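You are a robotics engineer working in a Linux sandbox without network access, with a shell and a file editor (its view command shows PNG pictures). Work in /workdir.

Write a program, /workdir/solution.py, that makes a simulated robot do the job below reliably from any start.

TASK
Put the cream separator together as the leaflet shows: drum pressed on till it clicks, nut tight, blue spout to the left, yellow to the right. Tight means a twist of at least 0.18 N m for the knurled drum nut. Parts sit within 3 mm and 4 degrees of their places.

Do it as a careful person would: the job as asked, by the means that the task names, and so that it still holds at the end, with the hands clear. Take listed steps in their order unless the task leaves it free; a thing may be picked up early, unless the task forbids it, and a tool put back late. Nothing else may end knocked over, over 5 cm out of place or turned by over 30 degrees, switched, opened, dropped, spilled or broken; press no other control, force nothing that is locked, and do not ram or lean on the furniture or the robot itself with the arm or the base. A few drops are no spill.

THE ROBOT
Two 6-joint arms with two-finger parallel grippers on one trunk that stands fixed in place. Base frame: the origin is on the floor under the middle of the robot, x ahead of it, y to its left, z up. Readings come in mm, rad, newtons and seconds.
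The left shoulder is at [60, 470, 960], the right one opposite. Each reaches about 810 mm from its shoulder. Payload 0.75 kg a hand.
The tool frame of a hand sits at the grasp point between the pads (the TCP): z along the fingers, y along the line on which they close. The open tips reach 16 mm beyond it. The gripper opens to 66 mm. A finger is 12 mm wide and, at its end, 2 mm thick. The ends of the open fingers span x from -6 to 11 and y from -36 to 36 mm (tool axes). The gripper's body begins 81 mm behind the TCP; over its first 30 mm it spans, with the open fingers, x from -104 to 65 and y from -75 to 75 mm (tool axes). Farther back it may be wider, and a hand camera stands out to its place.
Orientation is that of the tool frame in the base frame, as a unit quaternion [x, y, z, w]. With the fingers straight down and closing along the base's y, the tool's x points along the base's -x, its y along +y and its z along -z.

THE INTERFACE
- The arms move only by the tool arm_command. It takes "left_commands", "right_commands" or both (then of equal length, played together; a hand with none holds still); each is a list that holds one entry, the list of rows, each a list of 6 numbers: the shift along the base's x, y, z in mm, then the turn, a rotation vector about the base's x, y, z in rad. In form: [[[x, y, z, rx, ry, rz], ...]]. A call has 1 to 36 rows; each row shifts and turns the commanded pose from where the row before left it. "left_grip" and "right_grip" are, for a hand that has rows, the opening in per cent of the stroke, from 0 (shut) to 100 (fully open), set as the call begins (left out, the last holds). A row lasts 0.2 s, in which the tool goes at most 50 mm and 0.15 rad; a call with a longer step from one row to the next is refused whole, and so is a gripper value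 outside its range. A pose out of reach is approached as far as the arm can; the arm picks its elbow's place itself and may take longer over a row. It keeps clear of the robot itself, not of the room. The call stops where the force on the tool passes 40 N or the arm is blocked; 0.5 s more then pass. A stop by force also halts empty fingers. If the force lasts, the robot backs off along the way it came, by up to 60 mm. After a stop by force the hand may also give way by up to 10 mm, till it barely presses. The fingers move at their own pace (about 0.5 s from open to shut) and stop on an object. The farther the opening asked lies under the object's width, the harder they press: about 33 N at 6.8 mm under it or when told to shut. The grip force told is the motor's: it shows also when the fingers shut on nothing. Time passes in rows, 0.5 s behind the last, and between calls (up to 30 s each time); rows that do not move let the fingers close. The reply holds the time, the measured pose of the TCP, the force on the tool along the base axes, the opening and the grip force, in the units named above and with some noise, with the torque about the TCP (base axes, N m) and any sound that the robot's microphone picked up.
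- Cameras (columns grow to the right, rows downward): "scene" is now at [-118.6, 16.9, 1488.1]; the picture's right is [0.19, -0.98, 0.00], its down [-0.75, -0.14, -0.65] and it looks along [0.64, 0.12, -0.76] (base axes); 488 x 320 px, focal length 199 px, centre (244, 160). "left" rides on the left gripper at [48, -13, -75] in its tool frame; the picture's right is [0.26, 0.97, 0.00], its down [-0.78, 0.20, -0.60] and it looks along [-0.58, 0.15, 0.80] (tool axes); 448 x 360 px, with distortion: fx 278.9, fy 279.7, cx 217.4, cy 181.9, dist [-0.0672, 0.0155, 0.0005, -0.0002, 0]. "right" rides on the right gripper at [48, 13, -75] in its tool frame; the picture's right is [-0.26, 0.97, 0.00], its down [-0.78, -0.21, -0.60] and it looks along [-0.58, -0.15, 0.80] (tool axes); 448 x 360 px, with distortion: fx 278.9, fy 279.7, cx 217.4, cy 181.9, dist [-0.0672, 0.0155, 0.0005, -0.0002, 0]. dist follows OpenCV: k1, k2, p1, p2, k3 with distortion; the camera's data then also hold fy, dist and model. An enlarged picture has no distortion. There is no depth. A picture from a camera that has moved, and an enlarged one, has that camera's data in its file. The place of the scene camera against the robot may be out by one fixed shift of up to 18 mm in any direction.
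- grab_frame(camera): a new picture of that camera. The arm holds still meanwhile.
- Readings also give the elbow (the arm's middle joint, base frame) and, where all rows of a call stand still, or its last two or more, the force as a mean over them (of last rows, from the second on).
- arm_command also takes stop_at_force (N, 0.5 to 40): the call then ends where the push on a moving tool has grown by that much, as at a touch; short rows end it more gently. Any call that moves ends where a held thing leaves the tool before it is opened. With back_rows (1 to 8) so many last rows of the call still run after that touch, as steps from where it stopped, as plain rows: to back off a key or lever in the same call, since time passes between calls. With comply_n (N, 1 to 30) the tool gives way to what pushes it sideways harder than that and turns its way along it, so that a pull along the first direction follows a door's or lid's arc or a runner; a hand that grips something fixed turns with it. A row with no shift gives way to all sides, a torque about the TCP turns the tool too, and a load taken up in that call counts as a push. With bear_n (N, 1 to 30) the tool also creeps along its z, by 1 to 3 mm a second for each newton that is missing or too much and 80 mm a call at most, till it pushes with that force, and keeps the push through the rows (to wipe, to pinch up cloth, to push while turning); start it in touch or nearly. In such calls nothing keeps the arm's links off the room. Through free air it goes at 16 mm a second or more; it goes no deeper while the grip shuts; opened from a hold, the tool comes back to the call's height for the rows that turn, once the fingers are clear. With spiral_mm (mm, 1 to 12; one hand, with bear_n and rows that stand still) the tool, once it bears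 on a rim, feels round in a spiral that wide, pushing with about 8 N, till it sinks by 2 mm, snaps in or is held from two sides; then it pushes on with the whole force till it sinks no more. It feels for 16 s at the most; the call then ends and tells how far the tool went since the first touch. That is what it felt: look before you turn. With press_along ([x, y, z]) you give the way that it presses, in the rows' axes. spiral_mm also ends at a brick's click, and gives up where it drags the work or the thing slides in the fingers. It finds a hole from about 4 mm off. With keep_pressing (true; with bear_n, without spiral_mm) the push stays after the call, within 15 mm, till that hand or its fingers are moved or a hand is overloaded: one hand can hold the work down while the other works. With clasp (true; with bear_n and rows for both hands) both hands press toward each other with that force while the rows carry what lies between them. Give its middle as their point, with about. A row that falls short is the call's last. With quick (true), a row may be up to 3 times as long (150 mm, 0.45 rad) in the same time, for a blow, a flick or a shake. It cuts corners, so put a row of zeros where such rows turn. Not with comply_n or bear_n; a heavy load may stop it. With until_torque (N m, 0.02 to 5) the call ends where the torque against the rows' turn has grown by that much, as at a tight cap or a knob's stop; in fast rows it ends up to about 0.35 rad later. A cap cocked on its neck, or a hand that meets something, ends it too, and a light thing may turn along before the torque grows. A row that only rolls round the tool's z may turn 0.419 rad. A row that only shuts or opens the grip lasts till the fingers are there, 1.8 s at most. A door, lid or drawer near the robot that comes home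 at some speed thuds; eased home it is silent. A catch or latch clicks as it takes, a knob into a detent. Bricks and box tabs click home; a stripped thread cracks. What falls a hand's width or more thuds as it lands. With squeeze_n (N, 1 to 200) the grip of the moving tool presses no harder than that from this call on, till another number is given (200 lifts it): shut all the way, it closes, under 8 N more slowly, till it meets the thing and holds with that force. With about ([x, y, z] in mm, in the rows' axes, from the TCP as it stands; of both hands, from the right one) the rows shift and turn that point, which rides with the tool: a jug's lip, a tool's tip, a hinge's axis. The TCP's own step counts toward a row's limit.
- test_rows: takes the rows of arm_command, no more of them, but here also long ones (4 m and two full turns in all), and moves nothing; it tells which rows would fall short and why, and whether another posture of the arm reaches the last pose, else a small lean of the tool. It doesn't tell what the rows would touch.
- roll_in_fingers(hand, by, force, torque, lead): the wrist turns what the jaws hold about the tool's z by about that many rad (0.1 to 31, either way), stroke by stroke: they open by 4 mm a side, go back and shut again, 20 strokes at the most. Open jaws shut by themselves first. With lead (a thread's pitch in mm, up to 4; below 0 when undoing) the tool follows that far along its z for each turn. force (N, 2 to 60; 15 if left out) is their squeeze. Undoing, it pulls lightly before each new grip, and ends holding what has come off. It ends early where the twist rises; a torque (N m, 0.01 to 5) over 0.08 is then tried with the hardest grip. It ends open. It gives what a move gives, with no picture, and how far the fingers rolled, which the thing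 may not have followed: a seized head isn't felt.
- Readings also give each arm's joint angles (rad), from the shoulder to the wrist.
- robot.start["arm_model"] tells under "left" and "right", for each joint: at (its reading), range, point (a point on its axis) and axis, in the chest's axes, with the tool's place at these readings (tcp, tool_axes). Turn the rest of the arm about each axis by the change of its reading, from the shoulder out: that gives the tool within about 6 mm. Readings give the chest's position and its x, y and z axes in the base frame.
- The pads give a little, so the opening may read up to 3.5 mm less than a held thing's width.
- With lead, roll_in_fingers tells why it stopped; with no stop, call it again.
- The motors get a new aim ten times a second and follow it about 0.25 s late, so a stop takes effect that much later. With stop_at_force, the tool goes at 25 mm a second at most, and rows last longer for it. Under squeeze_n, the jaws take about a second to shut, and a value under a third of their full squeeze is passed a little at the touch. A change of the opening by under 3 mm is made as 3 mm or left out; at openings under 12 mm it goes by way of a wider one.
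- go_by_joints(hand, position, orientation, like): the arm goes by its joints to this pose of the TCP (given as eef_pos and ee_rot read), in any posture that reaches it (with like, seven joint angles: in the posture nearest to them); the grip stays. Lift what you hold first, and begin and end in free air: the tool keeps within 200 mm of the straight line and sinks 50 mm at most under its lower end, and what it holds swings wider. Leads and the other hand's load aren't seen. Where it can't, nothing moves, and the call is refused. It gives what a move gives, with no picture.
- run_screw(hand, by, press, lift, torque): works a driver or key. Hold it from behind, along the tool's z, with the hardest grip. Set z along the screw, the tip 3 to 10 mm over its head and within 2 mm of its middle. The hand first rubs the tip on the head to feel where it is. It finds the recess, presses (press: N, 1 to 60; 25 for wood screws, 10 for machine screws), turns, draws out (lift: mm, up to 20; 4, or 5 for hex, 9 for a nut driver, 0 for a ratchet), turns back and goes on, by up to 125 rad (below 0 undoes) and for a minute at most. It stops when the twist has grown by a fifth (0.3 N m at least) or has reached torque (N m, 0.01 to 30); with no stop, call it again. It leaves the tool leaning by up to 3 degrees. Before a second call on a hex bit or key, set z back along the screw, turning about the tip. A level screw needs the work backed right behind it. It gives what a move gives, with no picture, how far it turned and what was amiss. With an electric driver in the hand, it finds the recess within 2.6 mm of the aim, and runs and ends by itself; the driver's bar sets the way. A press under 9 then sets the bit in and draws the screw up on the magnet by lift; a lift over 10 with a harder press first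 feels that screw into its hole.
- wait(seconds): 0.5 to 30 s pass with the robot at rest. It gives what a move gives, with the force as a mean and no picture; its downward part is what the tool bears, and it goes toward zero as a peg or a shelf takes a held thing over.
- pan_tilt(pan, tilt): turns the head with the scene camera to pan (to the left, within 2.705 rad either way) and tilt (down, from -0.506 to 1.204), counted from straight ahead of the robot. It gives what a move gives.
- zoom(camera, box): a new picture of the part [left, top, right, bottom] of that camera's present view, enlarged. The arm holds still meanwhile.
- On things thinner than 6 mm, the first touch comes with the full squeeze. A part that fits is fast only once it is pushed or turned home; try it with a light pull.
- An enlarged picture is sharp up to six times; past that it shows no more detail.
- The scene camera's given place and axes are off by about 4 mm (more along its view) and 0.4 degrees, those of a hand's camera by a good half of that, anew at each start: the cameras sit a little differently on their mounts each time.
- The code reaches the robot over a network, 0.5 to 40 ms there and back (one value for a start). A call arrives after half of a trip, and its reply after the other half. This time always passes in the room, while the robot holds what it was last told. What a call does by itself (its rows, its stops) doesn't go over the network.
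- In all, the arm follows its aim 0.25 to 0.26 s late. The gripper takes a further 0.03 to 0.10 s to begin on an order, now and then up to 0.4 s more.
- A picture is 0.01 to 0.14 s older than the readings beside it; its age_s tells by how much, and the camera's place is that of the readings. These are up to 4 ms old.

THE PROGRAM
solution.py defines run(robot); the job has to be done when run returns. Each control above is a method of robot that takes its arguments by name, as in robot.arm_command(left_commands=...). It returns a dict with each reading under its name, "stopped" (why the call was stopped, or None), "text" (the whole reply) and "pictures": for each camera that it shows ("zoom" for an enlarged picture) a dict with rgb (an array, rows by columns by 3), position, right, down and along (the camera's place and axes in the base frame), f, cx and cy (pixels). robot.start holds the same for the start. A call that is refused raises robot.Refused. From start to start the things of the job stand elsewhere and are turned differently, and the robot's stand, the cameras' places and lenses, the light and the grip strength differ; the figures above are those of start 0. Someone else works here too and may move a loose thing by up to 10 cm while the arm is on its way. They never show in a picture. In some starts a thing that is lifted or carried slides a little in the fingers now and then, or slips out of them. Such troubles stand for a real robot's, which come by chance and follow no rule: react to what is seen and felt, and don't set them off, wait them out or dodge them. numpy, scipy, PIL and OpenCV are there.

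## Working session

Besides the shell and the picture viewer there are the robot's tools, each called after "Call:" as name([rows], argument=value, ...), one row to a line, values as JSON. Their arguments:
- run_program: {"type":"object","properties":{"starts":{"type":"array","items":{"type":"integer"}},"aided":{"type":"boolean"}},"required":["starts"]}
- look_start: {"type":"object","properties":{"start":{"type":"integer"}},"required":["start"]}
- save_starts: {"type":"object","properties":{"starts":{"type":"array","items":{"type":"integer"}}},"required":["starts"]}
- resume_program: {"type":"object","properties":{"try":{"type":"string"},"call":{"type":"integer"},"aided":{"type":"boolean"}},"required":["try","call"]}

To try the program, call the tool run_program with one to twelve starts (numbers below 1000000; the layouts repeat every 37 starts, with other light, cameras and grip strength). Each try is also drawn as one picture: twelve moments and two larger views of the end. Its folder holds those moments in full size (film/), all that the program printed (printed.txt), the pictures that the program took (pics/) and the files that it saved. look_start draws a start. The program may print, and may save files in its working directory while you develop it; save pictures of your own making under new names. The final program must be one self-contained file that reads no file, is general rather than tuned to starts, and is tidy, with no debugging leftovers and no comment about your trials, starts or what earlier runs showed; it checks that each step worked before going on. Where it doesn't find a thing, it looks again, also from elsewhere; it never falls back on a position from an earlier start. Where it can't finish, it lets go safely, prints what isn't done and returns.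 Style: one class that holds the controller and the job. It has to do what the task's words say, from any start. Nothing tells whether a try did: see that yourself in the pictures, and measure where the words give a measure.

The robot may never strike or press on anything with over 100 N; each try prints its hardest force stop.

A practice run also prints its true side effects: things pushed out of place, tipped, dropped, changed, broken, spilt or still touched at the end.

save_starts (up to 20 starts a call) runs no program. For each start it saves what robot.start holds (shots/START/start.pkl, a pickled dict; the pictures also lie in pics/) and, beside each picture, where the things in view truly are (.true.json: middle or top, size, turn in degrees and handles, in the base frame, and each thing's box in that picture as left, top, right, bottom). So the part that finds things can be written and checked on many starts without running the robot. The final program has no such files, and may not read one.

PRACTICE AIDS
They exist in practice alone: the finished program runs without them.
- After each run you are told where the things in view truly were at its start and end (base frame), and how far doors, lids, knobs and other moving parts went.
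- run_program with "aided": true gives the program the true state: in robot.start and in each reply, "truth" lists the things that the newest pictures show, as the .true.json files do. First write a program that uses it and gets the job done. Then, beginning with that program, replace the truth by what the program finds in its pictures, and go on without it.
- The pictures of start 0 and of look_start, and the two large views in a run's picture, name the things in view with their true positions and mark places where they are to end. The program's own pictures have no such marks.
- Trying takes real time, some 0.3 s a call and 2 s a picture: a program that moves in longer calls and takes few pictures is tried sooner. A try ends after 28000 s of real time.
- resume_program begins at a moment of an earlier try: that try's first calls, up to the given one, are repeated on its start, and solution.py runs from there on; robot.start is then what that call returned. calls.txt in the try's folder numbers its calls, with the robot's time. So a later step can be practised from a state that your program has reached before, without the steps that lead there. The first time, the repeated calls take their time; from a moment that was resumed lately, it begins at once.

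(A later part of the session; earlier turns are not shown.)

Call:
run_program(starts=[222,223,225,227,229,231,236,238,239,242,247,257], aided=false)

```text
start 222: the program ran to its end; ended at 1085 s after 993 calls; force stops 0; side effects: none; picture: runs/049_start222/film.png
truly, at the start (base frame, mm): dividing cone middle [400.0, -12.0, 775.0], turned -90.0 degrees; drum cover middle [411.0, -130.0, 780.0], turned 51.0 degrees; skim milk spout middle [605.0, -215.0, 774.0], turned 0.0 degrees; cream spout middle [401.0, -286.0, 774.0], turned 107.0 degrees; float chamber middle [420.0, 197.0, 779.0], turned -90.0 degrees; milk float middle [408.0, 403.0, 769.0], turned 18.0 degrees; separator bowl middle [580.0, 323.0, 800.0], turned -90.0 degrees; milk stopper middle [695.0, 107.0, 802.0], turned -122.0 degrees; separator drum middle [400.0, 75.0, 792.0], turned -90.0 degrees; knurled drum nut middle [490.0, -100.0, 764.0], turned -90.0 degrees; separator motor middle [565.0, 25.0, 820.0], turned -90.0 degrees; dairy board middle [515.0, 25.0, 764.0], turned -90.0 degrees
truly, at the end (base frame, mm): skim milk spout middle [567.0, 65.0, 886.0], turned 179.0 degrees; cream spout middle [566.0, -7.0, 912.0], turned 1.0 degrees; float chamber middle [566.0, 26.0, 943.0], turned 157.0 degrees; separator bowl middle [566.0, 25.0, 1000.0], turned -60.0 degrees; milk stopper middle [565.0, 25.0, 1018.0], turned -91.0 degrees; scrap tray middle [485.0, 695.0, 764.0], turned -90.0 degrees
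The separator is put together.

start 223: the program ran to its end; ended at 1126 s after 1004 calls; force stops 0; side effects: none; picture: runs/049_start223/film.png
truly, at the start (base frame, mm): dividing cone middle [350.0, -162.0, 775.0], turned -90.0 degrees; drum cover middle [371.0, -281.0, 780.0], turned -5.0 degrees; skim milk spout middle [555.0, -365.0, 774.0], turned 0.0 degrees; cream spout middle [351.0, -446.0, 774.0], turned -38.0 degrees; float chamber middle [370.0, 47.0, 779.0], turned -90.0 degrees; milk float middle [348.0, 199.0, 769.0], turned -57.0 degrees; separator bowl middle [627.0, 154.0, 800.0], turned 161.0 degrees; milk stopper middle [502.0, -28.0, 774.0], turned 36.0 degrees; separator drum middle [350.0, -75.0, 792.0], turned -90.0 degrees; knurled drum nut middle [440.0, -250.0, 764.0], turned -90.0 degrees; separator motor middle [515.0, -125.0, 820.0], turned -90.0 degrees; dairy board middle [465.0, -125.0, 764.0], turned -90.0 degrees
truly, at the end (base frame, mm): skim milk spout middle [515.0, -84.0, 886.0], turned 180.0 degrees; cream spout middle [515.0, -157.0, 912.0], turned 0.0 degrees; float chamber middle [514.0, -124.0, 943.0], turned -121.0 degrees; separator bowl middle [513.0, -125.0, 1000.0], turned -178.0 degrees; milk stopper middle [513.0, -125.0, 1018.0], turned 90.0 degrees; scrap tray middle [435.0, 545.0, 764.0], turned -90.0 degrees; brass thumb nut middle [340.0, 680.0, 758.0], turned -90.0 degrees; roller guard middle [340.0, 768.0, 754.0], turned -90.0 degrees
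The separator is put together.

start 225: the program ran to its end; ended at 1144 s after 1002 calls; force stops 0; side effects: none; picture: runs/049_start225/film.png
truly, at the start (base frame, mm): dividing cone middle [350.0, -112.0, 775.0], turned -90.0 degrees; drum cover middle [309.0, -218.0, 780.0], turned -107.0 degrees; skim milk spout middle [555.0, -315.0, 774.0], turned 0.0 degrees; cream spout middle [390.0, -362.0, 774.0], turned 180.0 degrees; float chamber middle [366.0, 129.0, 779.0], turned -21.0 degrees; milk float middle [395.0, 285.0, 769.0], turned 126.0 degrees; separator bowl middle [568.0, 226.0, 800.0], turned -13.0 degrees; milk stopper middle [637.0, 70.0, 802.0], turned 109.0 degrees; separator drum middle [329.0, -27.0, 792.0], turned -90.0 degrees; knurled drum nut middle [459.0, -223.0, 764.0], turned 125.0 degrees; separator motor middle [515.0, -75.0, 820.0], turned -90.0 degrees; dairy board middle [465.0, -75.0, 764.0], turned -90.0 degrees
truly, at the end (base frame, mm): skim milk spout middle [516.0, -35.0, 886.0], turned -180.0 degrees; cream spout middle [515.0, -108.0, 912.0], turned 0.0 degrees; float chamber middle [515.0, -75.0, 943.0], turned -38.0 degrees; separator bowl middle [515.0, -75.0, 1000.0], turned -177.0 degrees; milk stopper middle [514.0, -75.0, 1018.0], turned 91.0 degrees; scrap tray middle [435.0, 595.0, 764.0], turned -90.0 degrees; brass thumb nut middle [340.0, 730.0, 758.0], turned -90.0 degrees
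The separator is put together.

start 227: the program ran to its end; ended at 1290 s after 1175 calls; force stops 0; side effects: none; picture: runs/049_start227/film.png
truly, at the start (base frame, mm): dividing cone middle [400.0, -162.0, 775.0], turned -90.0 degrees; drum cover middle [363.0, -247.0, 780.0], turned -135.0 degrees; skim milk spout middle [605.0, -365.0, 774.0], turned 0.0 degrees; cream spout middle [422.0, -440.0, 774.0], turned 133.0 degrees; float chamber middle [373.0, 84.0, 779.0], turned 149.0 degrees; milk float middle [421.0, 237.0, 769.0], turned 118.0 degrees; separator bowl middle [580.0, 173.0, 800.0], turned -90.0 degrees; milk stopper middle [672.0, 0.0, 810.0], turned -107.0 degrees; separator drum middle [378.0, -65.0, 792.0], turned 26.0 degrees; knurled drum nut middle [490.0, -250.0, 764.0], turned -90.0 degrees; separator motor middle [565.0, -125.0, 820.0], turned -90.0 degrees; dairy board middle [515.0, -125.0, 764.0], turned -90.0 degrees
truly, at the end (base frame, mm): skim milk spout middle [566.0, -86.0, 886.0], turned -180.0 degrees; cream spout middle [566.0, -160.0, 912.0], turned 1.0 degrees; float chamber middle [566.0, -127.0, 943.0], turned 129.0 degrees; separator bowl middle [565.0, -127.0, 1000.0], turned -110.0 degrees; milk stopper middle [564.0, -127.0, 1018.0], turned -90.0 degrees; brass thumb nut middle [390.0, 680.0, 758.0], turned -90.0 degrees; scrap tray middle [485.0, 545.0, 764.0], turned -90.0 degrees; roller guard middle [390.0, 768.0, 754.0], turned -90.0 degrees
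The separator is put together.

start 229: the program ran to its end; ended at 1318 s after 1189 calls; force stops 0; side effects: none; picture: runs/049_start229/film.png
truly, at the start (base frame, mm): dividing cone middle [392.0, -173.0, 775.0], turned 88.0 degrees; drum cover middle [400.0, -248.0, 780.0], turned -90.0 degrees; skim milk spout middle [605.0, -365.0, 774.0], turned 0.0 degrees; cream spout middle [409.0, -394.0, 774.0], turned 102.0 degrees; float chamber middle [410.0, 72.0, 779.0], turned 85.0 degrees; milk float middle [441.0, 245.0, 769.0], turned 87.0 degrees; separator bowl middle [580.0, 173.0, 800.0], turned -90.0 degrees; milk stopper middle [597.0, -11.0, 810.0], turned -38.0 degrees; separator drum middle [339.0, -73.0, 791.0], turned 113.0 degrees; knurled drum nut middle [490.0, -250.0, 764.0], turned -90.0 degrees; separator motor middle [565.0, -125.0, 820.0], turned -90.0 degrees; dairy board middle [515.0, -125.0, 764.0], turned -90.0 degrees
truly, at the end (base frame, mm): skim milk spout middle [564.0, -86.0, 886.0], turned -180.0 degrees; cream spout middle [564.0, -160.0, 912.0], turned 0.0 degrees; float chamber middle [564.0, -127.0, 943.0], turned 61.0 degrees; separator bowl middle [564.0, -128.0, 1000.0], turned -101.0 degrees; milk stopper middle [564.0, -128.0, 1018.0], turned -91.0 degrees; brass thumb nut middle [390.0, 680.0, 758.0], turned -90.0 degrees; scrap tray middle [485.0, 545.0, 764.0], turned -90.0 degrees; roller guard middle [390.0, 768.0, 754.0], turned -90.0 degrees
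The separator is put together.

start 231: the program ran to its end; ended at 1082 s after 992 calls; force stops 0; side effects: none; picture: runs/049_start231/film.png
truly, at the start (base frame, mm): dividing cone middle [284.0, -60.0, 772.0], turned -18.0 degrees; drum cover middle [381.0, -154.0, 780.0], turned -106.0 degrees; skim milk spout middle [553.0, -310.0, 774.0], turned -1.0 degrees; cream spout middle [365.0, -312.0, 774.0], turned 179.0 degrees; float chamber middle [370.0, 147.0, 779.0], turned -90.0 degrees; milk float middle [290.0, 296.0, 767.0], turned -52.0 degrees; separator bowl middle [530.0, 273.0, 800.0], turned -90.0 degrees; milk stopper middle [578.0, 142.0, 810.0], turned -56.0 degrees; separator drum middle [350.0, 25.0, 792.0], turned -90.0 degrees; knurled drum nut middle [447.0, -138.0, 764.0], turned 100.0 degrees; separator motor middle [515.0, -25.0, 820.0], turned -90.0 degrees; dairy board middle [465.0, -25.0, 764.0], turned -90.0 degrees
truly, at the end (base frame, mm): skim milk spout middle [515.0, 11.0, 886.0], turned -179.0 degrees; cream spout middle [516.0, -61.0, 912.0], turned 0.0 degrees; float chamber middle [516.0, -29.0, 943.0], turned -130.0 degrees; separator bowl middle [516.0, -28.0, 1000.0], turned -31.0 degrees; milk stopper middle [515.0, -28.0, 1018.0], turned -89.0 degrees; scrap tray middle [435.0, 645.0, 764.0], turned -90.0 degrees; brass thumb nut middle [340.0, 780.0, 758.0], turned -90.0 degrees
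The separator is put together.

start 236: the program ran to its end; ended at 1340 s after 1209 calls; force stops 0; side effects: none; picture: runs/049_start236/film.png
truly, at the start (base frame, mm): dividing cone middle [350.0, -62.0, 775.0], turned -90.0 degrees; drum cover middle [332.0, -148.0, 780.0], turned -21.0 degrees; skim milk spout middle [555.0, -265.0, 774.0], turned 0.0 degrees; cream spout middle [387.0, -323.0, 774.0], turned -27.0 degrees; float chamber middle [370.0, 147.0, 779.0], turned -90.0 degrees; milk float middle [385.0, 289.0, 769.0], turned 160.0 degrees; separator bowl middle [637.0, 217.0, 799.0], turned -140.0 degrees; milk stopper middle [652.0, 38.0, 802.0], turned -167.0 degrees; separator drum middle [317.0, 15.0, 792.0], turned -176.0 degrees; knurled drum nut middle [412.0, -179.0, 764.0], turned -74.0 degrees; separator motor middle [515.0, -25.0, 820.0], turned -90.0 degrees; dairy board middle [465.0, -25.0, 764.0], turned -90.0 degrees
truly, at the end (base frame, mm): skim milk spout middle [514.0, 13.0, 886.0], turned -180.0 degrees; cream spout middle [514.0, -60.0, 912.0], turned 0.0 degrees; float chamber middle [514.0, -27.0, 943.0], turned -130.0 degrees; separator bowl middle [514.0, -27.0, 1000.0], turned 167.0 degrees; milk stopper middle [514.0, -27.0, 1018.0], turned 89.0 degrees; scrap tray middle [435.0, 645.0, 764.0], turned -90.0 degrees; brass thumb nut middle [340.0, 780.0, 758.0], turned -90.0 degrees
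The separator is put together.

start 238: the program ran to its end; ended at 1140 s after 1017 calls; force stops 0; side effects: none; picture: runs/049_start238/film.png
truly, at the start (base frame, mm): dividing cone middle [421.0, -62.0, 775.0], turned -130.0 degrees; drum cover middle [553.0, -59.0, 780.0], turned 96.0 degrees; skim milk spout middle [598.0, -216.0, 774.0], turned -2.0 degrees; cream spout middle [440.0, -212.0, 774.0], turned 180.0 degrees; float chamber middle [420.0, 247.0, 779.0], turned -90.0 degrees; milk float middle [429.0, 349.0, 769.0], turned 164.0 degrees; separator bowl middle [585.0, 387.0, 800.0], turned -180.0 degrees; milk stopper middle [670.0, -4.0, 810.0], turned -107.0 degrees; separator drum middle [362.0, 116.0, 792.0], turned -158.0 degrees; knurled drum nut middle [490.0, -50.0, 764.0], turned -90.0 degrees; separator motor middle [565.0, 75.0, 820.0], turned -90.0 degrees; dairy board middle [515.0, 75.0, 764.0], turned -90.0 degrees
truly, at the end (base frame, mm): skim milk spout middle [566.0, 116.0, 886.0], turned 178.0 degrees; cream spout middle [566.0, 43.0, 912.0], turned 0.0 degrees; float chamber middle [566.0, 75.0, 943.0], turned -159.0 degrees; separator bowl middle [565.0, 74.0, 1000.0], turned -170.0 degrees; milk stopper middle [564.0, 75.0, 1018.0], turned -90.0 degrees
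The separator is put together.

start 239: the program ran to its end; ended at 1150 s after 1040 calls; force stops 0; side effects: none; picture: runs/049_start239/film.png
truly, at the start (base frame, mm): dividing cone middle [350.0, 38.0, 775.0], turned -90.0 degrees; drum cover middle [350.0, -48.0, 780.0], turned -90.0 degrees; skim milk spout middle [555.0, -165.0, 774.0], turned 0.0 degrees; cream spout middle [362.0, -193.0, 774.0], turned -65.0 degrees; float chamber middle [361.0, 299.0, 779.0], turned -164.0 degrees; milk float middle [351.0, 415.0, 769.0], turned 95.0 degrees; separator bowl middle [625.0, 361.0, 800.0], turned -90.0 degrees; milk stopper middle [704.0, 273.0, 759.0], turned -68.0 degrees; separator drum middle [312.0, 134.0, 792.0], turned -84.0 degrees; knurled drum nut middle [454.0, -36.0, 764.0], turned -112.0 degrees; separator motor middle [515.0, 75.0, 820.0], turned -90.0 degrees; dairy board middle [465.0, 75.0, 764.0], turned -90.0 degrees
truly, at the end (base frame, mm): skim milk spout middle [517.0, 117.0, 886.0], turned 180.0 degrees; cream spout middle [517.0, 44.0, 912.0], turned 2.0 degrees; float chamber middle [516.0, 77.0, 943.0], turned -113.0 degrees; separator bowl middle [515.0, 78.0, 1000.0], turned -139.0 degrees; milk stopper middle [515.0, 77.0, 1018.0], turned -90.0 degrees; scrap tray middle [435.0, 745.0, 764.0], turned -90.0 degrees
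The separator is put together.

start 242: the program ran to its end; ended at 1393 s after 1252 calls; force stops 0; side effects: none; picture: runs/049_start242/film.png
truly, at the start (base frame, mm): dividing cone middle [388.0, -87.0, 773.0], turned -153.0 degrees; drum cover middle [457.0, -187.0, 780.0], turned 80.0 degrees; skim milk spout middle [655.0, -265.0, 774.0], turned 0.0 degrees; cream spout middle [424.0, -334.0, 774.0], turned 7.0 degrees; float chamber middle [470.0, 147.0, 779.0], turned -90.0 degrees; milk float middle [426.0, 321.0, 769.0], turned -22.0 degrees; separator bowl middle [630.0, 273.0, 800.0], turned -90.0 degrees; milk stopper middle [628.0, 158.0, 810.0], turned -179.0 degrees; separator drum middle [457.0, 36.0, 792.0], turned 20.0 degrees; knurled drum nut middle [560.0, -217.0, 764.0], turned -24.0 degrees; dairy board middle [565.0, -25.0, 764.0], turned -90.0 degrees; separator motor middle [615.0, -25.0, 820.0], turned -90.0 degrees
truly, at the end (base frame, mm): skim milk spout middle [615.0, 14.0, 886.0], turned 180.0 degrees; cream spout middle [615.0, -59.0, 912.0], turned 0.0 degrees; float chamber middle [615.0, -26.0, 943.0], turned -116.0 degrees; separator bowl middle [616.0, -26.0, 1000.0], turned -131.0 degrees; milk stopper middle [615.0, -25.0, 1018.0], turned 88.0 degrees
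The separator is put together.

start 247: the program ran to its end; ended at 1184 s after 1045 calls; force stops 0; side effects: none; picture: runs/049_start247/film.png
truly, at the start (base frame, mm): dividing cone middle [350.0, -162.0, 775.0], turned -90.0 degrees; drum cover middle [350.0, -248.0, 780.0], turned -90.0 degrees; skim milk spout middle [555.0, -365.0, 774.0], turned 0.0 degrees; cream spout middle [351.0, -416.0, 774.0], turned -20.0 degrees; float chamber middle [370.0, 47.0, 779.0], turned -90.0 degrees; milk float middle [321.0, 171.0, 769.0], turned 133.0 degrees; separator bowl middle [530.0, 173.0, 800.0], turned -90.0 degrees; milk stopper middle [483.0, 43.0, 767.0], turned -94.0 degrees; separator drum middle [350.0, -75.0, 792.0], turned -90.0 degrees; knurled drum nut middle [440.0, -250.0, 764.0], turned -90.0 degrees; separator motor middle [515.0, -125.0, 820.0], turned -90.0 degrees; dairy board middle [465.0, -125.0, 764.0], turned -90.0 degrees
truly, at the end (base frame, mm): skim milk spout middle [515.0, -86.0, 886.0], turned -180.0 degrees; cream spout middle [517.0, -159.0, 912.0], turned 1.0 degrees; float chamber middle [515.0, -126.0, 943.0], turned -123.0 degrees; separator bowl middle [515.0, -126.0, 1000.0], turned -167.0 degrees; milk stopper middle [515.0, -126.0, 1018.0], turned 88.0 degrees; scrap tray middle [435.0, 545.0, 764.0], turned -90.0 degrees; brass thumb nut middle [340.0, 680.0, 758.0], turned -90.0 degrees; roller guard middle [340.0, 768.0, 754.0], turned -90.0 degrees
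The separator is put together.

start 257: the program ran to its end; ended at 1146 s after 908 calls; force stops 0; side effects: none; picture: runs/049_start257/film.png
truly, at the start (base frame, mm): dividing cone middle [350.0, -112.0, 775.0], turned -90.0 degrees; drum cover middle [290.0, -196.0, 778.0], turned 13.0 degrees; skim milk spout middle [555.0, -315.0, 774.0], turned 0.0 degrees; cream spout middle [363.0, -378.0, 774.0], turned -30.0 degrees; float chamber middle [370.0, 97.0, 779.0], turned -90.0 degrees; milk float middle [339.0, 279.0, 769.0], turned -131.0 degrees; separator bowl middle [530.0, 223.0, 800.0], turned -90.0 degrees; milk stopper middle [637.0, -83.0, 802.0], turned -89.0 degrees; separator drum middle [350.0, -25.0, 792.0], turned -90.0 degrees; knurled drum nut middle [387.0, -222.0, 764.0], turned 169.0 degrees; separator motor middle [515.0, -75.0, 820.0], turned -90.0 degrees; dairy board middle [465.0, -75.0, 764.0], turned -90.0 degrees
truly, at the end (base frame, mm): skim milk spout middle [515.0, -37.0, 886.0], turned -180.0 degrees; cream spout middle [516.0, -109.0, 912.0], turned 0.0 degrees; float chamber middle [516.0, -77.0, 943.0], turned -110.0 degrees; separator bowl middle [515.0, -78.0, 1000.0], turned -32.0 degrees; scrap tray middle [435.0, 595.0, 764.0], turned -90.0 degrees; brass thumb nut middle [340.0, 730.0, 758.0], turned -90.0 degrees
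Not done: the stopper was not found. Still loose: stopper.
```

View /workdir/runs/049_start257/film.png

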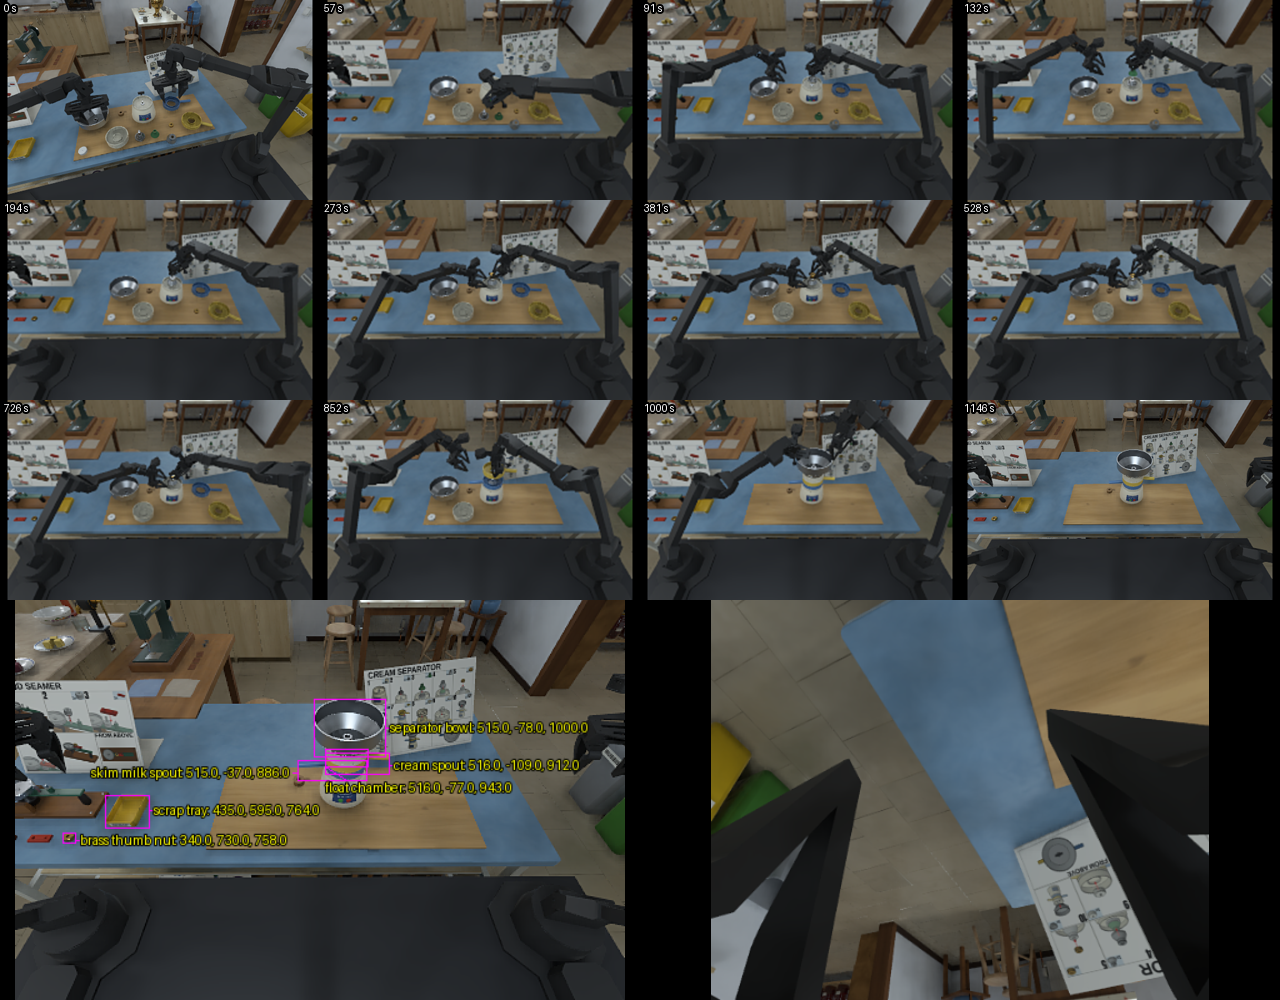

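```bash
cd /workdir; ls runs/049_start257; ls runs/049_start257/film; ls runs/049_start257/pics | wc -l; ls runs/049_start257/pics | tail -5; head -30 runs/049_start257/calls.txt | cut -c1-220
```

```text
calls.txt
film
film.png
pics
printed.txt
solution.py
00_0s.png
01_57s.png
02_91s.png
03_132s.png
04_194s.png
05_273s.png
06_381s.png
07_528s.png
08_726s.png
09_852s.png
10_1000s.png
11_1146s.png
746
955_right.png
959_left.json
959_left.png
962_right.json
962_right.png
1 4.0 s arm_command
2 7.5 s arm_command
3 8.7 s pan_tilt
4 8.7 s grab_frame
5 8.8 s zoom
6 8.8 s zoom
7 8.8 s zoom
8 8.8 s zoom
9 8.9 s zoom
10 8.9 s zoom
11 37.4 s arm_command
12 37.4 s grab_frame
13 39.9 s arm_command
14 40.0 s grab_frame
15 42.8 s arm_command
16 42.9 s grab_frame
17 47.6 s arm_command
18 51.8 s arm_command
19 51.8 s grab_frame
20 54.1 s arm_command
21 54.1 s grab_frame
22 57.1 s arm_command
23 57.1 s grab_frame
24 62.0 s arm_command
25 62.1 s zoom
26 62.1 s zoom
27 62.1 s zoom
28 62.1 s zoom
29 62.1 s zoom
30 62.2 s zoom
```

```bash
cd /workdir; cat src/g_find.py; sed -n 1,400p src/j_look.py
```

```text
    # ------------------------------------------------------------ finding things

    def ground(self, points, doubt=0.0):
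        """The height of the board or the table under the points; within a doubt of the edge, the table's."""
        if "board" not in self.anchor:
            return np.full(points.shape[:-1], TABLE + BOARD_THICKNESS)
        on_board = (abs(points[..., :2] - self.pose("board")[:2, 3]) < BOARD_HALF - doubt).all(-1)
        return TABLE + BOARD_THICKNESS * on_board

    def resting(self, name, spot, attitude):
        """The pose of a part with its middle over a spot, lowered on to the ground."""
        pose = frame((*(spot[:2] - moved(attitude, SHAPES[name][0].centre)[:2]), 0)) @ attitude
        points = moved(pose, SPARSE[name])
        return raised(pose, self.ground(spot) - moved(pose, SKINS[name])[:, 2].min()
                      if np.ptp(self.ground(points)) == 0 else (self.ground(points) - points[:, 2]).max())

    def sunk(self, name, state=None):
        """How deep a part would reach into the ground where it is believed to be."""
        points = moved(self.pose(name, state), DENSE[name])
        return (self.ground(points, 2.5) - points[:, 2]).max()

    def colour(self, pic, name, state):
        camera = self.camera(pic, state)
        points = moved(self.pose(name, state), DENSE[name][:600])
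        points = points + unit(camera[:3, 3] - points)
        points = points[in_picture(pic, moved(inv(camera), points))]
        points = points[unhidden(points, camera[:3, 3], self.obstacles(pic, state))]
        if len(points) < 5:
            return None
        columns, rows = project(pic, moved(inv(camera), points)).round().astype(int).T
        red, green, blue = np.log(pic.rgb[rows, columns].mean(0) + 1)
        return np.array([(red + green + blue) / 3, red - blue, green - (red + blue) / 2])

    def colour_match(self, pic, name, state):
        colour, board = (self.colour(pic, key, state) if key in self.anchor else None for key in (name, "board"))
        if colour is None or board is None:
            return 1.0
        return 1 / (1 + norm((colour - board - COLOURS[name]) / (0.7, 0.45, 0.18)) ** 4)

    def unexplained(self, pic):
        """The picture without the edges of the things that are known already."""
        to_camera, covered = inv(self.camera(pic)), np.zeros(pic.field.shape, np.uint8)
        bodies = [(body, self.pose(name)) for name in self.anchor if name != "board" for body in SHAPES[name]]
        for hand in SIDE:
            bodies += self.arm_bodies(hand)[:2 if hand == pic.camera else None]
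        for body, pose in bodies:
            points = moved(to_camera @ pose, body.skin[::len(body.skin) // 1500 + 1])
            points = points[(points[:, 2] > 25) & (abs(points[:, :2]).max(1) < 1.3 * points[:, 2])]
            if len(points):
                cv2.fillConvexPoly(covered, cv2.convexHull(project(pic, points).round().astype(np.int32)), 1)
        field = pic.field * (cv2.dilate(covered, np.ones((5, 5))) == 0)
        return Record(**{**vars(pic), "field": field, "blurred": {}})

    def proposals(self, pic, name, attitudes, low, high):
        """The likeliest resting poses of a part within a rectangle, best first."""
        pic, camera, found = self.unexplained(pic), self.camera(pic), []
        bodies = SHAPES[name][:1] if name in SPOUTS else SHAPES[name]
        counts = np.ceil((high - low) / 160).astype(int)
        cell = (high - low) / counts
        offsets = np.stack(np.meshgrid(*(np.arange(-c / 2, c / 2, 4) for c in cell), [0]), -1).reshape(-1, 3)
        for index, attitude in itertools.product(np.ndindex(*counts), attitudes):
            spot = np.r_[low + (np.array(index) + 0.5) * cell, 0]
            pose = frame(spot - moved(attitude, bodies[0].centre)) @ attitude
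            pose = raised(pose, self.ground(spot) - moved(pose, SPARSE[name])[:, 2].min())
            points, tangents = visible_outline(pic, camera, bodies, pose, as_obstacles(bodies, pose), 7)
            if len(points) < 8:
                continue
            points = moved(pose, points)
            normals = trace(pic, camera, points, tangents @ pose[:3, :3].T)[1]
            shifts = offsets + np.outer(self.ground(spot + offsets) - self.ground(spot), UP)
            local = (moved(inv(camera), points).astype(np.float32)[:, None]
                     + (shifts @ camera[:3, :3]).astype(np.float32))
            scores = agreement(pic, project(pic, local).transpose(0, 2, 1), normals, 2.5) / (len(points) + 10)
            for _ in range(2):
                best = scores.argmax()
                found.append((scores[best], spot + offsets[best], attitude))
                scores[norm(offsets - offsets[best], axis=1) < 25] = -1
        chosen = []
        for _, spot, attitude in sorted(found, key=lambda entry: -entry[0]):
            if len(chosen) < 10 and all(norm(spot - other) > 15 or abs(attitude - turned).max() > 0.5
                                        for other, turned in chosen):
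                chosen.append((spot, attitude))
        return chosen

    def spout_turn(self, pics, name, pose):
        """The turn of a spout about its axis that lays its tube where the pictures show one."""
        def scores(trials):
            middle, total, count = trials[len(trials) // 2], 0.0, 10
            for pic, camera in zip(pics, cameras):
                points, tangents = visible_outline(pic, camera, SHAPES[name][1:], middle,
                                                   as_obstacles(SHAPES[name], middle), 3)
                normals = trace(pic, camera, moved(middle, points), tangents @ middle[:3, :3].T)[1]
                pixels = np.stack([project(pic, moved(trial, points)) for trial in inv(camera) @ trials], -1)
                total, count = total + agreement(pic, pixels, normals, 2.5), count + len(points)
            return total / count

        cameras, turns = [self.camera(pic) for pic in pics], about(2, np.radians(np.arange(900) * 0.4))
        return turns[np.argmax([scores(trials) for trials in (pose @ turns).reshape(-1, 9, 4, 4)])]

    def guesses(self, pics, name, spot, attitude):
        """Poses near a proposal with their spreads: on the board, on the table, and across the board's edge."""
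        pose = self.resting(name, spot, attitude)
        spin = 0.0 if name in ROUND and abs(attitude[2, 2]) > 0.99 else 0.1
        if name in SPOUTS:
            pose = pose @ self.spout_turn(pics, name, pose)
        if abs(attitude[2, 2]) < 0.99 and name in SEATS:
            return [(pose, UNSTEADY)]
        level = raised(pose, self.ground(spot) - moved(pose, SKINS[name])[:, 2].min())
        flat = (5, 5, 0.3, 0.003, 0.003, spin)
        if name not in SEATS:
            return [(level, flat)]
        heights = moved(attitude, SKINS[name])[:, 2]
        foot = norm(SKINS[name][heights < heights.min() + 1, :2], axis=1).max()
        ray, found = moved(level, SHAPES[name][0].centre) - self.camera(pics[0])[:3, 3], []
        for floor in (TABLE, TABLE + BOARD_THICKNESS):
            shift = ray / ray[2] * (floor - self.ground(spot))
            away = (spot + shift - self.pose("board")[:3, 3])[:2]
            beyond = abs(away) - BOARD_HALF
            if beyond.max() > foot - 3 if floor == TABLE else beyond.max() < 3:
                found.append((frame(shift) @ level, flat))
        if -10 < beyond.max() < foot + 10 and foot > BOARD_THICKNESS:
            outward = np.r_[np.sign(away) * (beyond == beyond.max()), 0]
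            slope = np.arctan(BOARD_THICKNESS / (foot + max(beyond.max(), 0)))
            tipped = frame(turn=slope * np.cross(UP, outward)) @ frame(turn=untwist(pose)[3:])
            found.append((self.resting(name, spot, tipped), (5, 5, 2, 0.08, 0.08, spin)))
        return found

    def askew(self, name):
        """Poses, with their spreads, in which a part may have come to lie across its seat."""
        middle = frame(SHAPES[name][0].centre)
        leans = [np.eye(4)] + [turn @ about(0, tilt) @ inv(turn) for tilt in ASKEW for turn in TURNS[::4]]
        return [(self.rest(name) @ middle @ attitude @ inv(middle), UNSTEADY) for attitude in leans]

    def candidates(self, pics, name, ways, low, high):
        """Poses, with their spreads, in which pictures may show a part: in a rectangle, by groups of attitudes."""
        self.forget(name)
        return [guess for way in ways for proposal in self.proposals(pics[0], name, way, low, high)
                for guess in self.guesses(pics, name, *proposal)]

    def find(self, name, pics, candidates):
        """Takes the candidate pose for a part that the pictures bear out best, if any; gives the evidence."""
        self.forget(name)
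        best, most = None, 0.0
        for pose, spread in candidates:
            self.assume(name, pose, spread)
            views = self.views(pics, [name], self.state)
            if views:
                state = self.search(views, self.state)
                views = self.views(pics, [name], state)
            if views:
                state, _ = self.refine(views, state)
                count = sum(len(view.points) for view in views)
                quality = (sum(view.quality * len(view.points) for view in views) / count
                           * self.colour_match(pics[0], name, state))
                evidence = (quality - 0.35) * np.sqrt(count)
                if quality > 0.45 and evidence > max(most, 1.1) and self.sunk(name, state) < 6.5:
                    best, most = (self.pose(name, state), spread), evidence
            self.forget(name)
        if best:
            self.assume(name, best[0], np.array(best[1]) * 0.6)
            self.fit(pics, [name])
            pivot, rest = self.anchor[name]
            ray = self.camera(pics[0])[:3, 3] - pivot[:3, 3]
            self.anchor[name] = frame(ray / ray[2] * max(self.sunk(name) - 0.5, 0)) @ pivot, rest
        return most

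    # ------------------------------------------------------------ looking

    def snap(self, camera, box=None):
        if box is None:
            return self.robot.grab_frame(camera=camera)["pictures"][camera]
        return self.robot.zoom(camera=camera, box=[int(edge) for edge in box])["pictures"]["zoom"]

    def lens(self, camera):
        """A camera's plain picture from before, moved to where the camera is now."""
        pic, mount = self.plain[camera]
        return Record(**{**vars(pic), "given": self.reading.get(camera, np.eye(4)) @ mount})

    def focus(self, camera, points):
        """A picture that is enlarged as far as the given points allow."""
        lens = self.lens(camera)
        pixels = project(lens, moved(inv(self.camera(lens)), points))
        low, high = pixels.min(0), pixels.max(0)
        share = max(((high - low + 24) / lens.size).max(), 1 / 6 if camera == "scene" else 1 / 3)
        if share > 0.8:
            return picture(camera, self.snap(camera))
        half = np.round(lens.size * share / 2)
        middle = np.clip(np.round((low + high) / 2), half, lens.size - half)
        return picture(camera, self.snap(camera, [*(middle - half), *(middle + half)]))

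    def overview(self):
        """The whole work place from the head, put together from six enlarged pictures."""
        width, height = self.lens("scene").size // 4
        tiles = [[self.snap("scene", (left, top, left + width, top + height))
                  for left in width // 2 + width * np.arange(3)] for top in (height - 10, 2 * height - 10)]
        return picture("scene", {**tiles[0][0], "rgb": np.vstack([np.hstack([tile["rgb"] for tile in row])
                                                                  for row in tiles])})

    def loosen(self, key, spread):
        self.cov[self.slot[key], self.slot[key]] += np.diag(np.square(spread))

    def loosen_turn(self, name, point, spread):
        """Allows for a part having turned about the upright through one of its points."""
        pose = twist(self.error(name)) @ self.anchor[name][1]
        way = spread * np.r_[np.cross(moved(pose, point), pose[:3, 2]), pose[:3, 2]]
        self.cov[self.slot[name], self.slot[name]] += np.outer(way, way)

    def age(self):
        """Lets go of what was known about an arm's error in a posture that it has left."""
        for hand in SIDE:
            change, slot = norm(self.q[hand] - self.looked_from[hand]), self.slot[hand, "slack"]
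            kept = np.exp(-change / 0.4)
            self.state[slot] *= kept
            self.cov[slot] *= kept
            self.cov[:, slot] *= kept
            self.loosen((hand, "slack"), np.array(ARM_ERRORS["slack"]) * np.sqrt(1.02 - kept ** 2))
            self.loosen((hand, "joints"), np.full(6, 0.001 * np.sqrt(change)))
            self.looked_from[hand] = self.q[hand]

    def match(self, pics, name):
        """Fits all known things to the pictures; gives how well each body of one of them matches, if in view."""
        self.age()
        views, qualities = self.fit(pics, [key for key in self.anchor if key != "leaflet"]), []
        for body in SHAPES[name]:
            shares = [view.quality for view in views if view.body is body for _ in view.points]
            if len(shares) > 15:
                qualities.append(np.mean(shares))
        return qualities or [0.0]

    def look(self, name, cameras, *spreads, around=None, more=(), whole=False):
        """Measures a part, allowing for wider and wider spreads until it matches well; gives how well, or 0."""
        points = moved(self.pose(name), SPARSE[name])
        points = points if around is None else np.vstack([points, around])
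        pics = [self.focus(camera, points) for camera in cameras] + list(more)
        self.age()
        state, cov, best = self.state, self.cov, None
        for spread in spreads:
            spin = 0.1 if best and name not in ROUND else 0.0
            if best and name in SPOUTS and best.qualities[-1] < MATCHED < best.qualities[0]:
                self.anchor[name] = best.anchor[0], best.anchor[1] @ self.spout_turn(pics, name, self.pose(name))
                spread, spin = spreads[0] if best.qualities[0] > WELL_MATCHED else spread, 0.02
            self.state, self.cov = state, cov.copy()
            self.loosen(name, spread)
            self.loosen_turn(name, np.zeros(3), spin)
            qualities = self.match(pics, name)
            merit = np.mean(qualities + qualities[:1])
            if best is None or merit > max(best.merit + 0.05, MATCHED):
                best = Record(qualities=qualities, merit=merit, state=self.state, cov=self.cov,
                              anchor=self.anchor[name])
            self.state, self.cov, self.anchor[name] = best.state, best.cov, best.anchor
            if min(best.qualities) > (WELL_MATCHED if spread is spreads[0] else MATCHED) and best.merit > WELL_MATCHED:
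                break
        quality = min(best.qualities) if whole else best.qualities[0]
        return quality if quality > MATCHED else 0.0

    def stack_pictures(self, cameras):
        """Pictures of the whole separator, whose parts may have been pushed sideways on each other."""
        riders = [name for name in STACK if name in self.seated]
        self.loosen("motor", CREPT)
        for lowest, name in enumerate(riders):
            shear = 0.0 if name == "float" else SHEAR * (4 if GUIDES.get(name) in self.held else 1)
            self.loosen_turn(name, np.zeros(3), 0.0 if name in ROUND else shear / 60)
            for axis in (0, 1):
                rows = [self.slot[rider].start + axis for rider in riders[lowest:]]
                self.cov[np.ix_(rows, rows)] += shear ** 2
        points = np.vstack([moved(self.pose(name), SPARSE[name]) for name in ("motor", *riders)])
        return [self.focus(camera, points) for camera in cameras]

    def viewpoints(self, hand, target, distances, elevations):
        """Clear postures in which a hand's camera looks at a point, with their bearings and elevations."""
        heading = bearing(hand, frame(target))
        place, axis = map(np.array, CAMERA_MOUNT[hand])
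        terrain, points, found = self.terrain(hand), self.hand_points(hand, STROKE)[::5], []
        for swing, elevation, distance in itertools.product(np.radians(np.arange(-60, 61, 15)), elevations, distances):
            tool = tool_pointing(heading + swing, PI / 2 - elevation - np.arctan2(-axis[0], axis[2]))
            tool[:3, 3] = target - moved(tool, place + distance * unit(axis))
            q = self.solve(hand, tool)
            if strain(q) < 3 and self.clearance(hand, q, points, terrain.wide) > 15:
                found.append(Record(q=q, eye=moved(tool, place), distance=distance, swing=swing, elevation=elevation))
        return found

    def watch(self, hand, name):
        """Brings a hand to where its camera sees a part from the side, across the head's view."""
        points = moved(self.pose(name), SPARSE[name][:150])
        target, head = points.mean(0), self.camera(self.lens("scene"))[:3, 3]
        obstacles = [entry for entry in self.obstacles(self.lens(hand)) if entry[0] is not FINGER]
        foot = points[points[:, 2] < points[:, 2].min() + 20]

        def merit(view):
            seen = unhidden(foot + 3 * unit(view.eye - foot), view.eye, obstacles).mean()
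            across = norm(np.cross(unit(view.eye - target), unit(head - target)))
            return 4 * min(seen, 0.4) + 2 * across - view.distance / 300 - 0.3 * strain(view.q)

        views = self.viewpoints(hand, target, (260, 320, 400), np.radians((15, 25, 35, 45)))
        return any(self.travel(hand, view.q, STROKE) for view in sorted(views, key=merit, reverse=True)[:3])

    # ------------------------------------------------------------ taking stock

    def find_motor(self, pic):
        """Finds the motor, by which all other places are then reckoned."""
        prior = self.state.copy(), self.cov.copy()
        if not self.find("motor", [pic], self.candidates([pic], "motor", [TURNS[:1]], *MOTOR_ZONE)):
            return False
        motor, (self.state, self.cov) = frame((*self.pose("motor")[:2, 3], TABLE + BOARD_THICKNESS)), prior
        self.assume("motor", motor, np.zeros(6))
        self.assume("board", motor @ frame((-50, 0, 0)), (2, 2, 0, 0, 0, 0))
        self.assume("holder", motor @ frame((40, 145, 0)), (2, 2, 0, 0, 0, 0))
        self.match([pic], "motor")
        return True

    def find_loose(self, name, pics):
        """Searches the whole work place for a part in the ways that it can stand or lie."""
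        ways, zone, more = [TURNS[:1]], PARTS_ZONE, []
        if name == "leaflet":
            ways, zone = [about(2, np.radians(np.arange(-24, 25, 3))) @ about(1, 0.53)], LEAFLET_ZONE
        elif name == "stopper":
            ways = [TURNS[:18:2]] + [TURNS[::2] @ lying for lying in LYING]
        elif name in self.handled:
            ways += [TURNS[::2] @ about(0, tilt) for tilt in (*PROPPED, *TIPPED.get(name, []))]
            more = self.askew(name)
        return self.find(name, pics, self.candidates(pics, name, ways, *(self.pose("board")[:2, 3] + zone)) + more)

    def search_seat(self, name):
        """Looks from three sides whether a part has come to lie across its seat."""
        self.assume(name, self.rest(name), UNSTEADY)
        for hand in SIDE:
            self.watch(hand, name)
        self.forget(name)
        pics = [self.focus(camera, moved(self.rest(name), 2 * SPARSE[name])) for camera in (*SIDE, "scene")]
        self.match(pics, "motor")
        return self.find(name, pics, self.askew(name))

    def search_for(self, name, overview):
        """Looks for a part with the hands' cameras, from one place after another."""
        if name in self.handled and name != "stopper" and self.search_seat(name):
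            return True
        self.park_both()
        middle = self.pose("board")[:3, 3]
        for spot, hand in itertools.product(((170, 0, 0), (0, 250, 0), (0, -250, 0), (-100, 0, 0)), SIDE):
            views = self.viewpoints(hand, middle + spot, (380, 460), np.radians((35, 45, 55)))
            view = min(views, key=lambda view: strain(view.q) - 2 * view.elevation, default=None)
            if view and self.travel(hand, view.q, STROKE):
                pic = picture(hand, self.snap(hand))
                self.match([pic], "motor")
                found = self.find_loose(name, [pic, overview])
                self.park(hand)
                if found:
                    return True
        return False

    def astray(self, overview):
        """The loose things whose places are unknown, or which the picture doesn't show there."""
        self.age()
        views = self.fit([overview], [name for name in self.anchor if name != "leaflet"])
        return [name for name in ("motor", *BY_SIZE) if name not in self.seated and (
            name not in self.anchor or any(view.quality < 0.3 and len(view.points) > 20 for view in views
                                           if view.body is SHAPES[name][0]))]

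    def take_stock(self):
        """Looks over the work place and finds anew whatever has been moved."""
        if not self.astray(self.overview()):
            return
        self.park_both()
        overview = self.overview()
        lost = self.astray(overview)
        if "motor" in lost:
            lost.remove("motor")
            self.loosen("motor", (50, 50, 0, 0, 0, 0))
            self.match([overview], "motor")
        for name in lost:
            self.forget(name)
        for name in [name for name in lost if not self.find_loose(name, [overview])]:
            self.search_for(name, overview)

    def calibrate(self, hand):
        """Learns an arm's errors from pictures of the things taken in different postures."""
        views = self.viewpoints(hand, self.pose("motor")[:3, 3] + 80 * UP, (340, 400), np.radians((30, 40, 50)))
        for swing, elevation in ((0, 0.87), (0.6, 0.52), (-0.6, 0.52)):
            view = min(views, default=None,
                       key=lambda view: norm((view.swing - swing, view.elevation - elevation)) + view.distance / 1e3)
            if view and self.travel(hand, view.q + (0, 0, 0, 0, 0, 0.7 * swing), STROKE):
                self.match([picture(hand, self.snap(hand))], "motor")
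        self.park(hand)

    def survey(self):
        """Finds the motor and the things around it, and learns the arms' errors."""
        for hand in SIDE:
            self.drive(hand, [PARKED[hand]])
        for pan, tilt in ((0.0, 0.87), (0.12, 0.8), (-0.12, 0.8)):
            self.read(self.robot.pan_tilt(pan=pan, tilt=tilt))
            pic = picture("scene", self.snap("scene"))
            self.plain["scene"] = pic, pic.given
            overview = self.overview()
            if self.find_motor(overview):
                break
        else:
            raise Stuck("the motor was not found")
        for name in ("leaflet", *BY_SIZE):
            self.find_loose(name, [overview])
        for hand in SIDE:
            self.calibrate(hand)

    def motor_heading(self):
        """How far the motor is turned from facing the robot, by the side edges of its dark label."""
        angles, heights = np.meshgrid(np.radians(np.arange(-55, 55.1, 0.25)), np.arange(36, 67, 2.0))
        radii = np.interp(heights, *SHAPES["motor"][0].profile[2:6, ::-1].T)
        points = moved(self.pose("motor"), np.stack([-radii * np.cos(angles), -radii * np.sin(angles), heights], -1))
        pic = self.focus("scene", points[[0, -1]].reshape(-1, 3))
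        pixels = project(pic, moved(inv(self.camera(pic)), points)).astype(np.float32)
        slope = np.gradient(np.median(cv2.remap(pic.tones[..., 0], pixels, None, cv2.INTER_LINEAR), 0))
        first, last = angles[0, slope.argmin()], angles[0, slope.argmax()]
        return (first + last) / 2 if abs(last - first - LABEL_WIDTH) < 0.06 else 0.0
```

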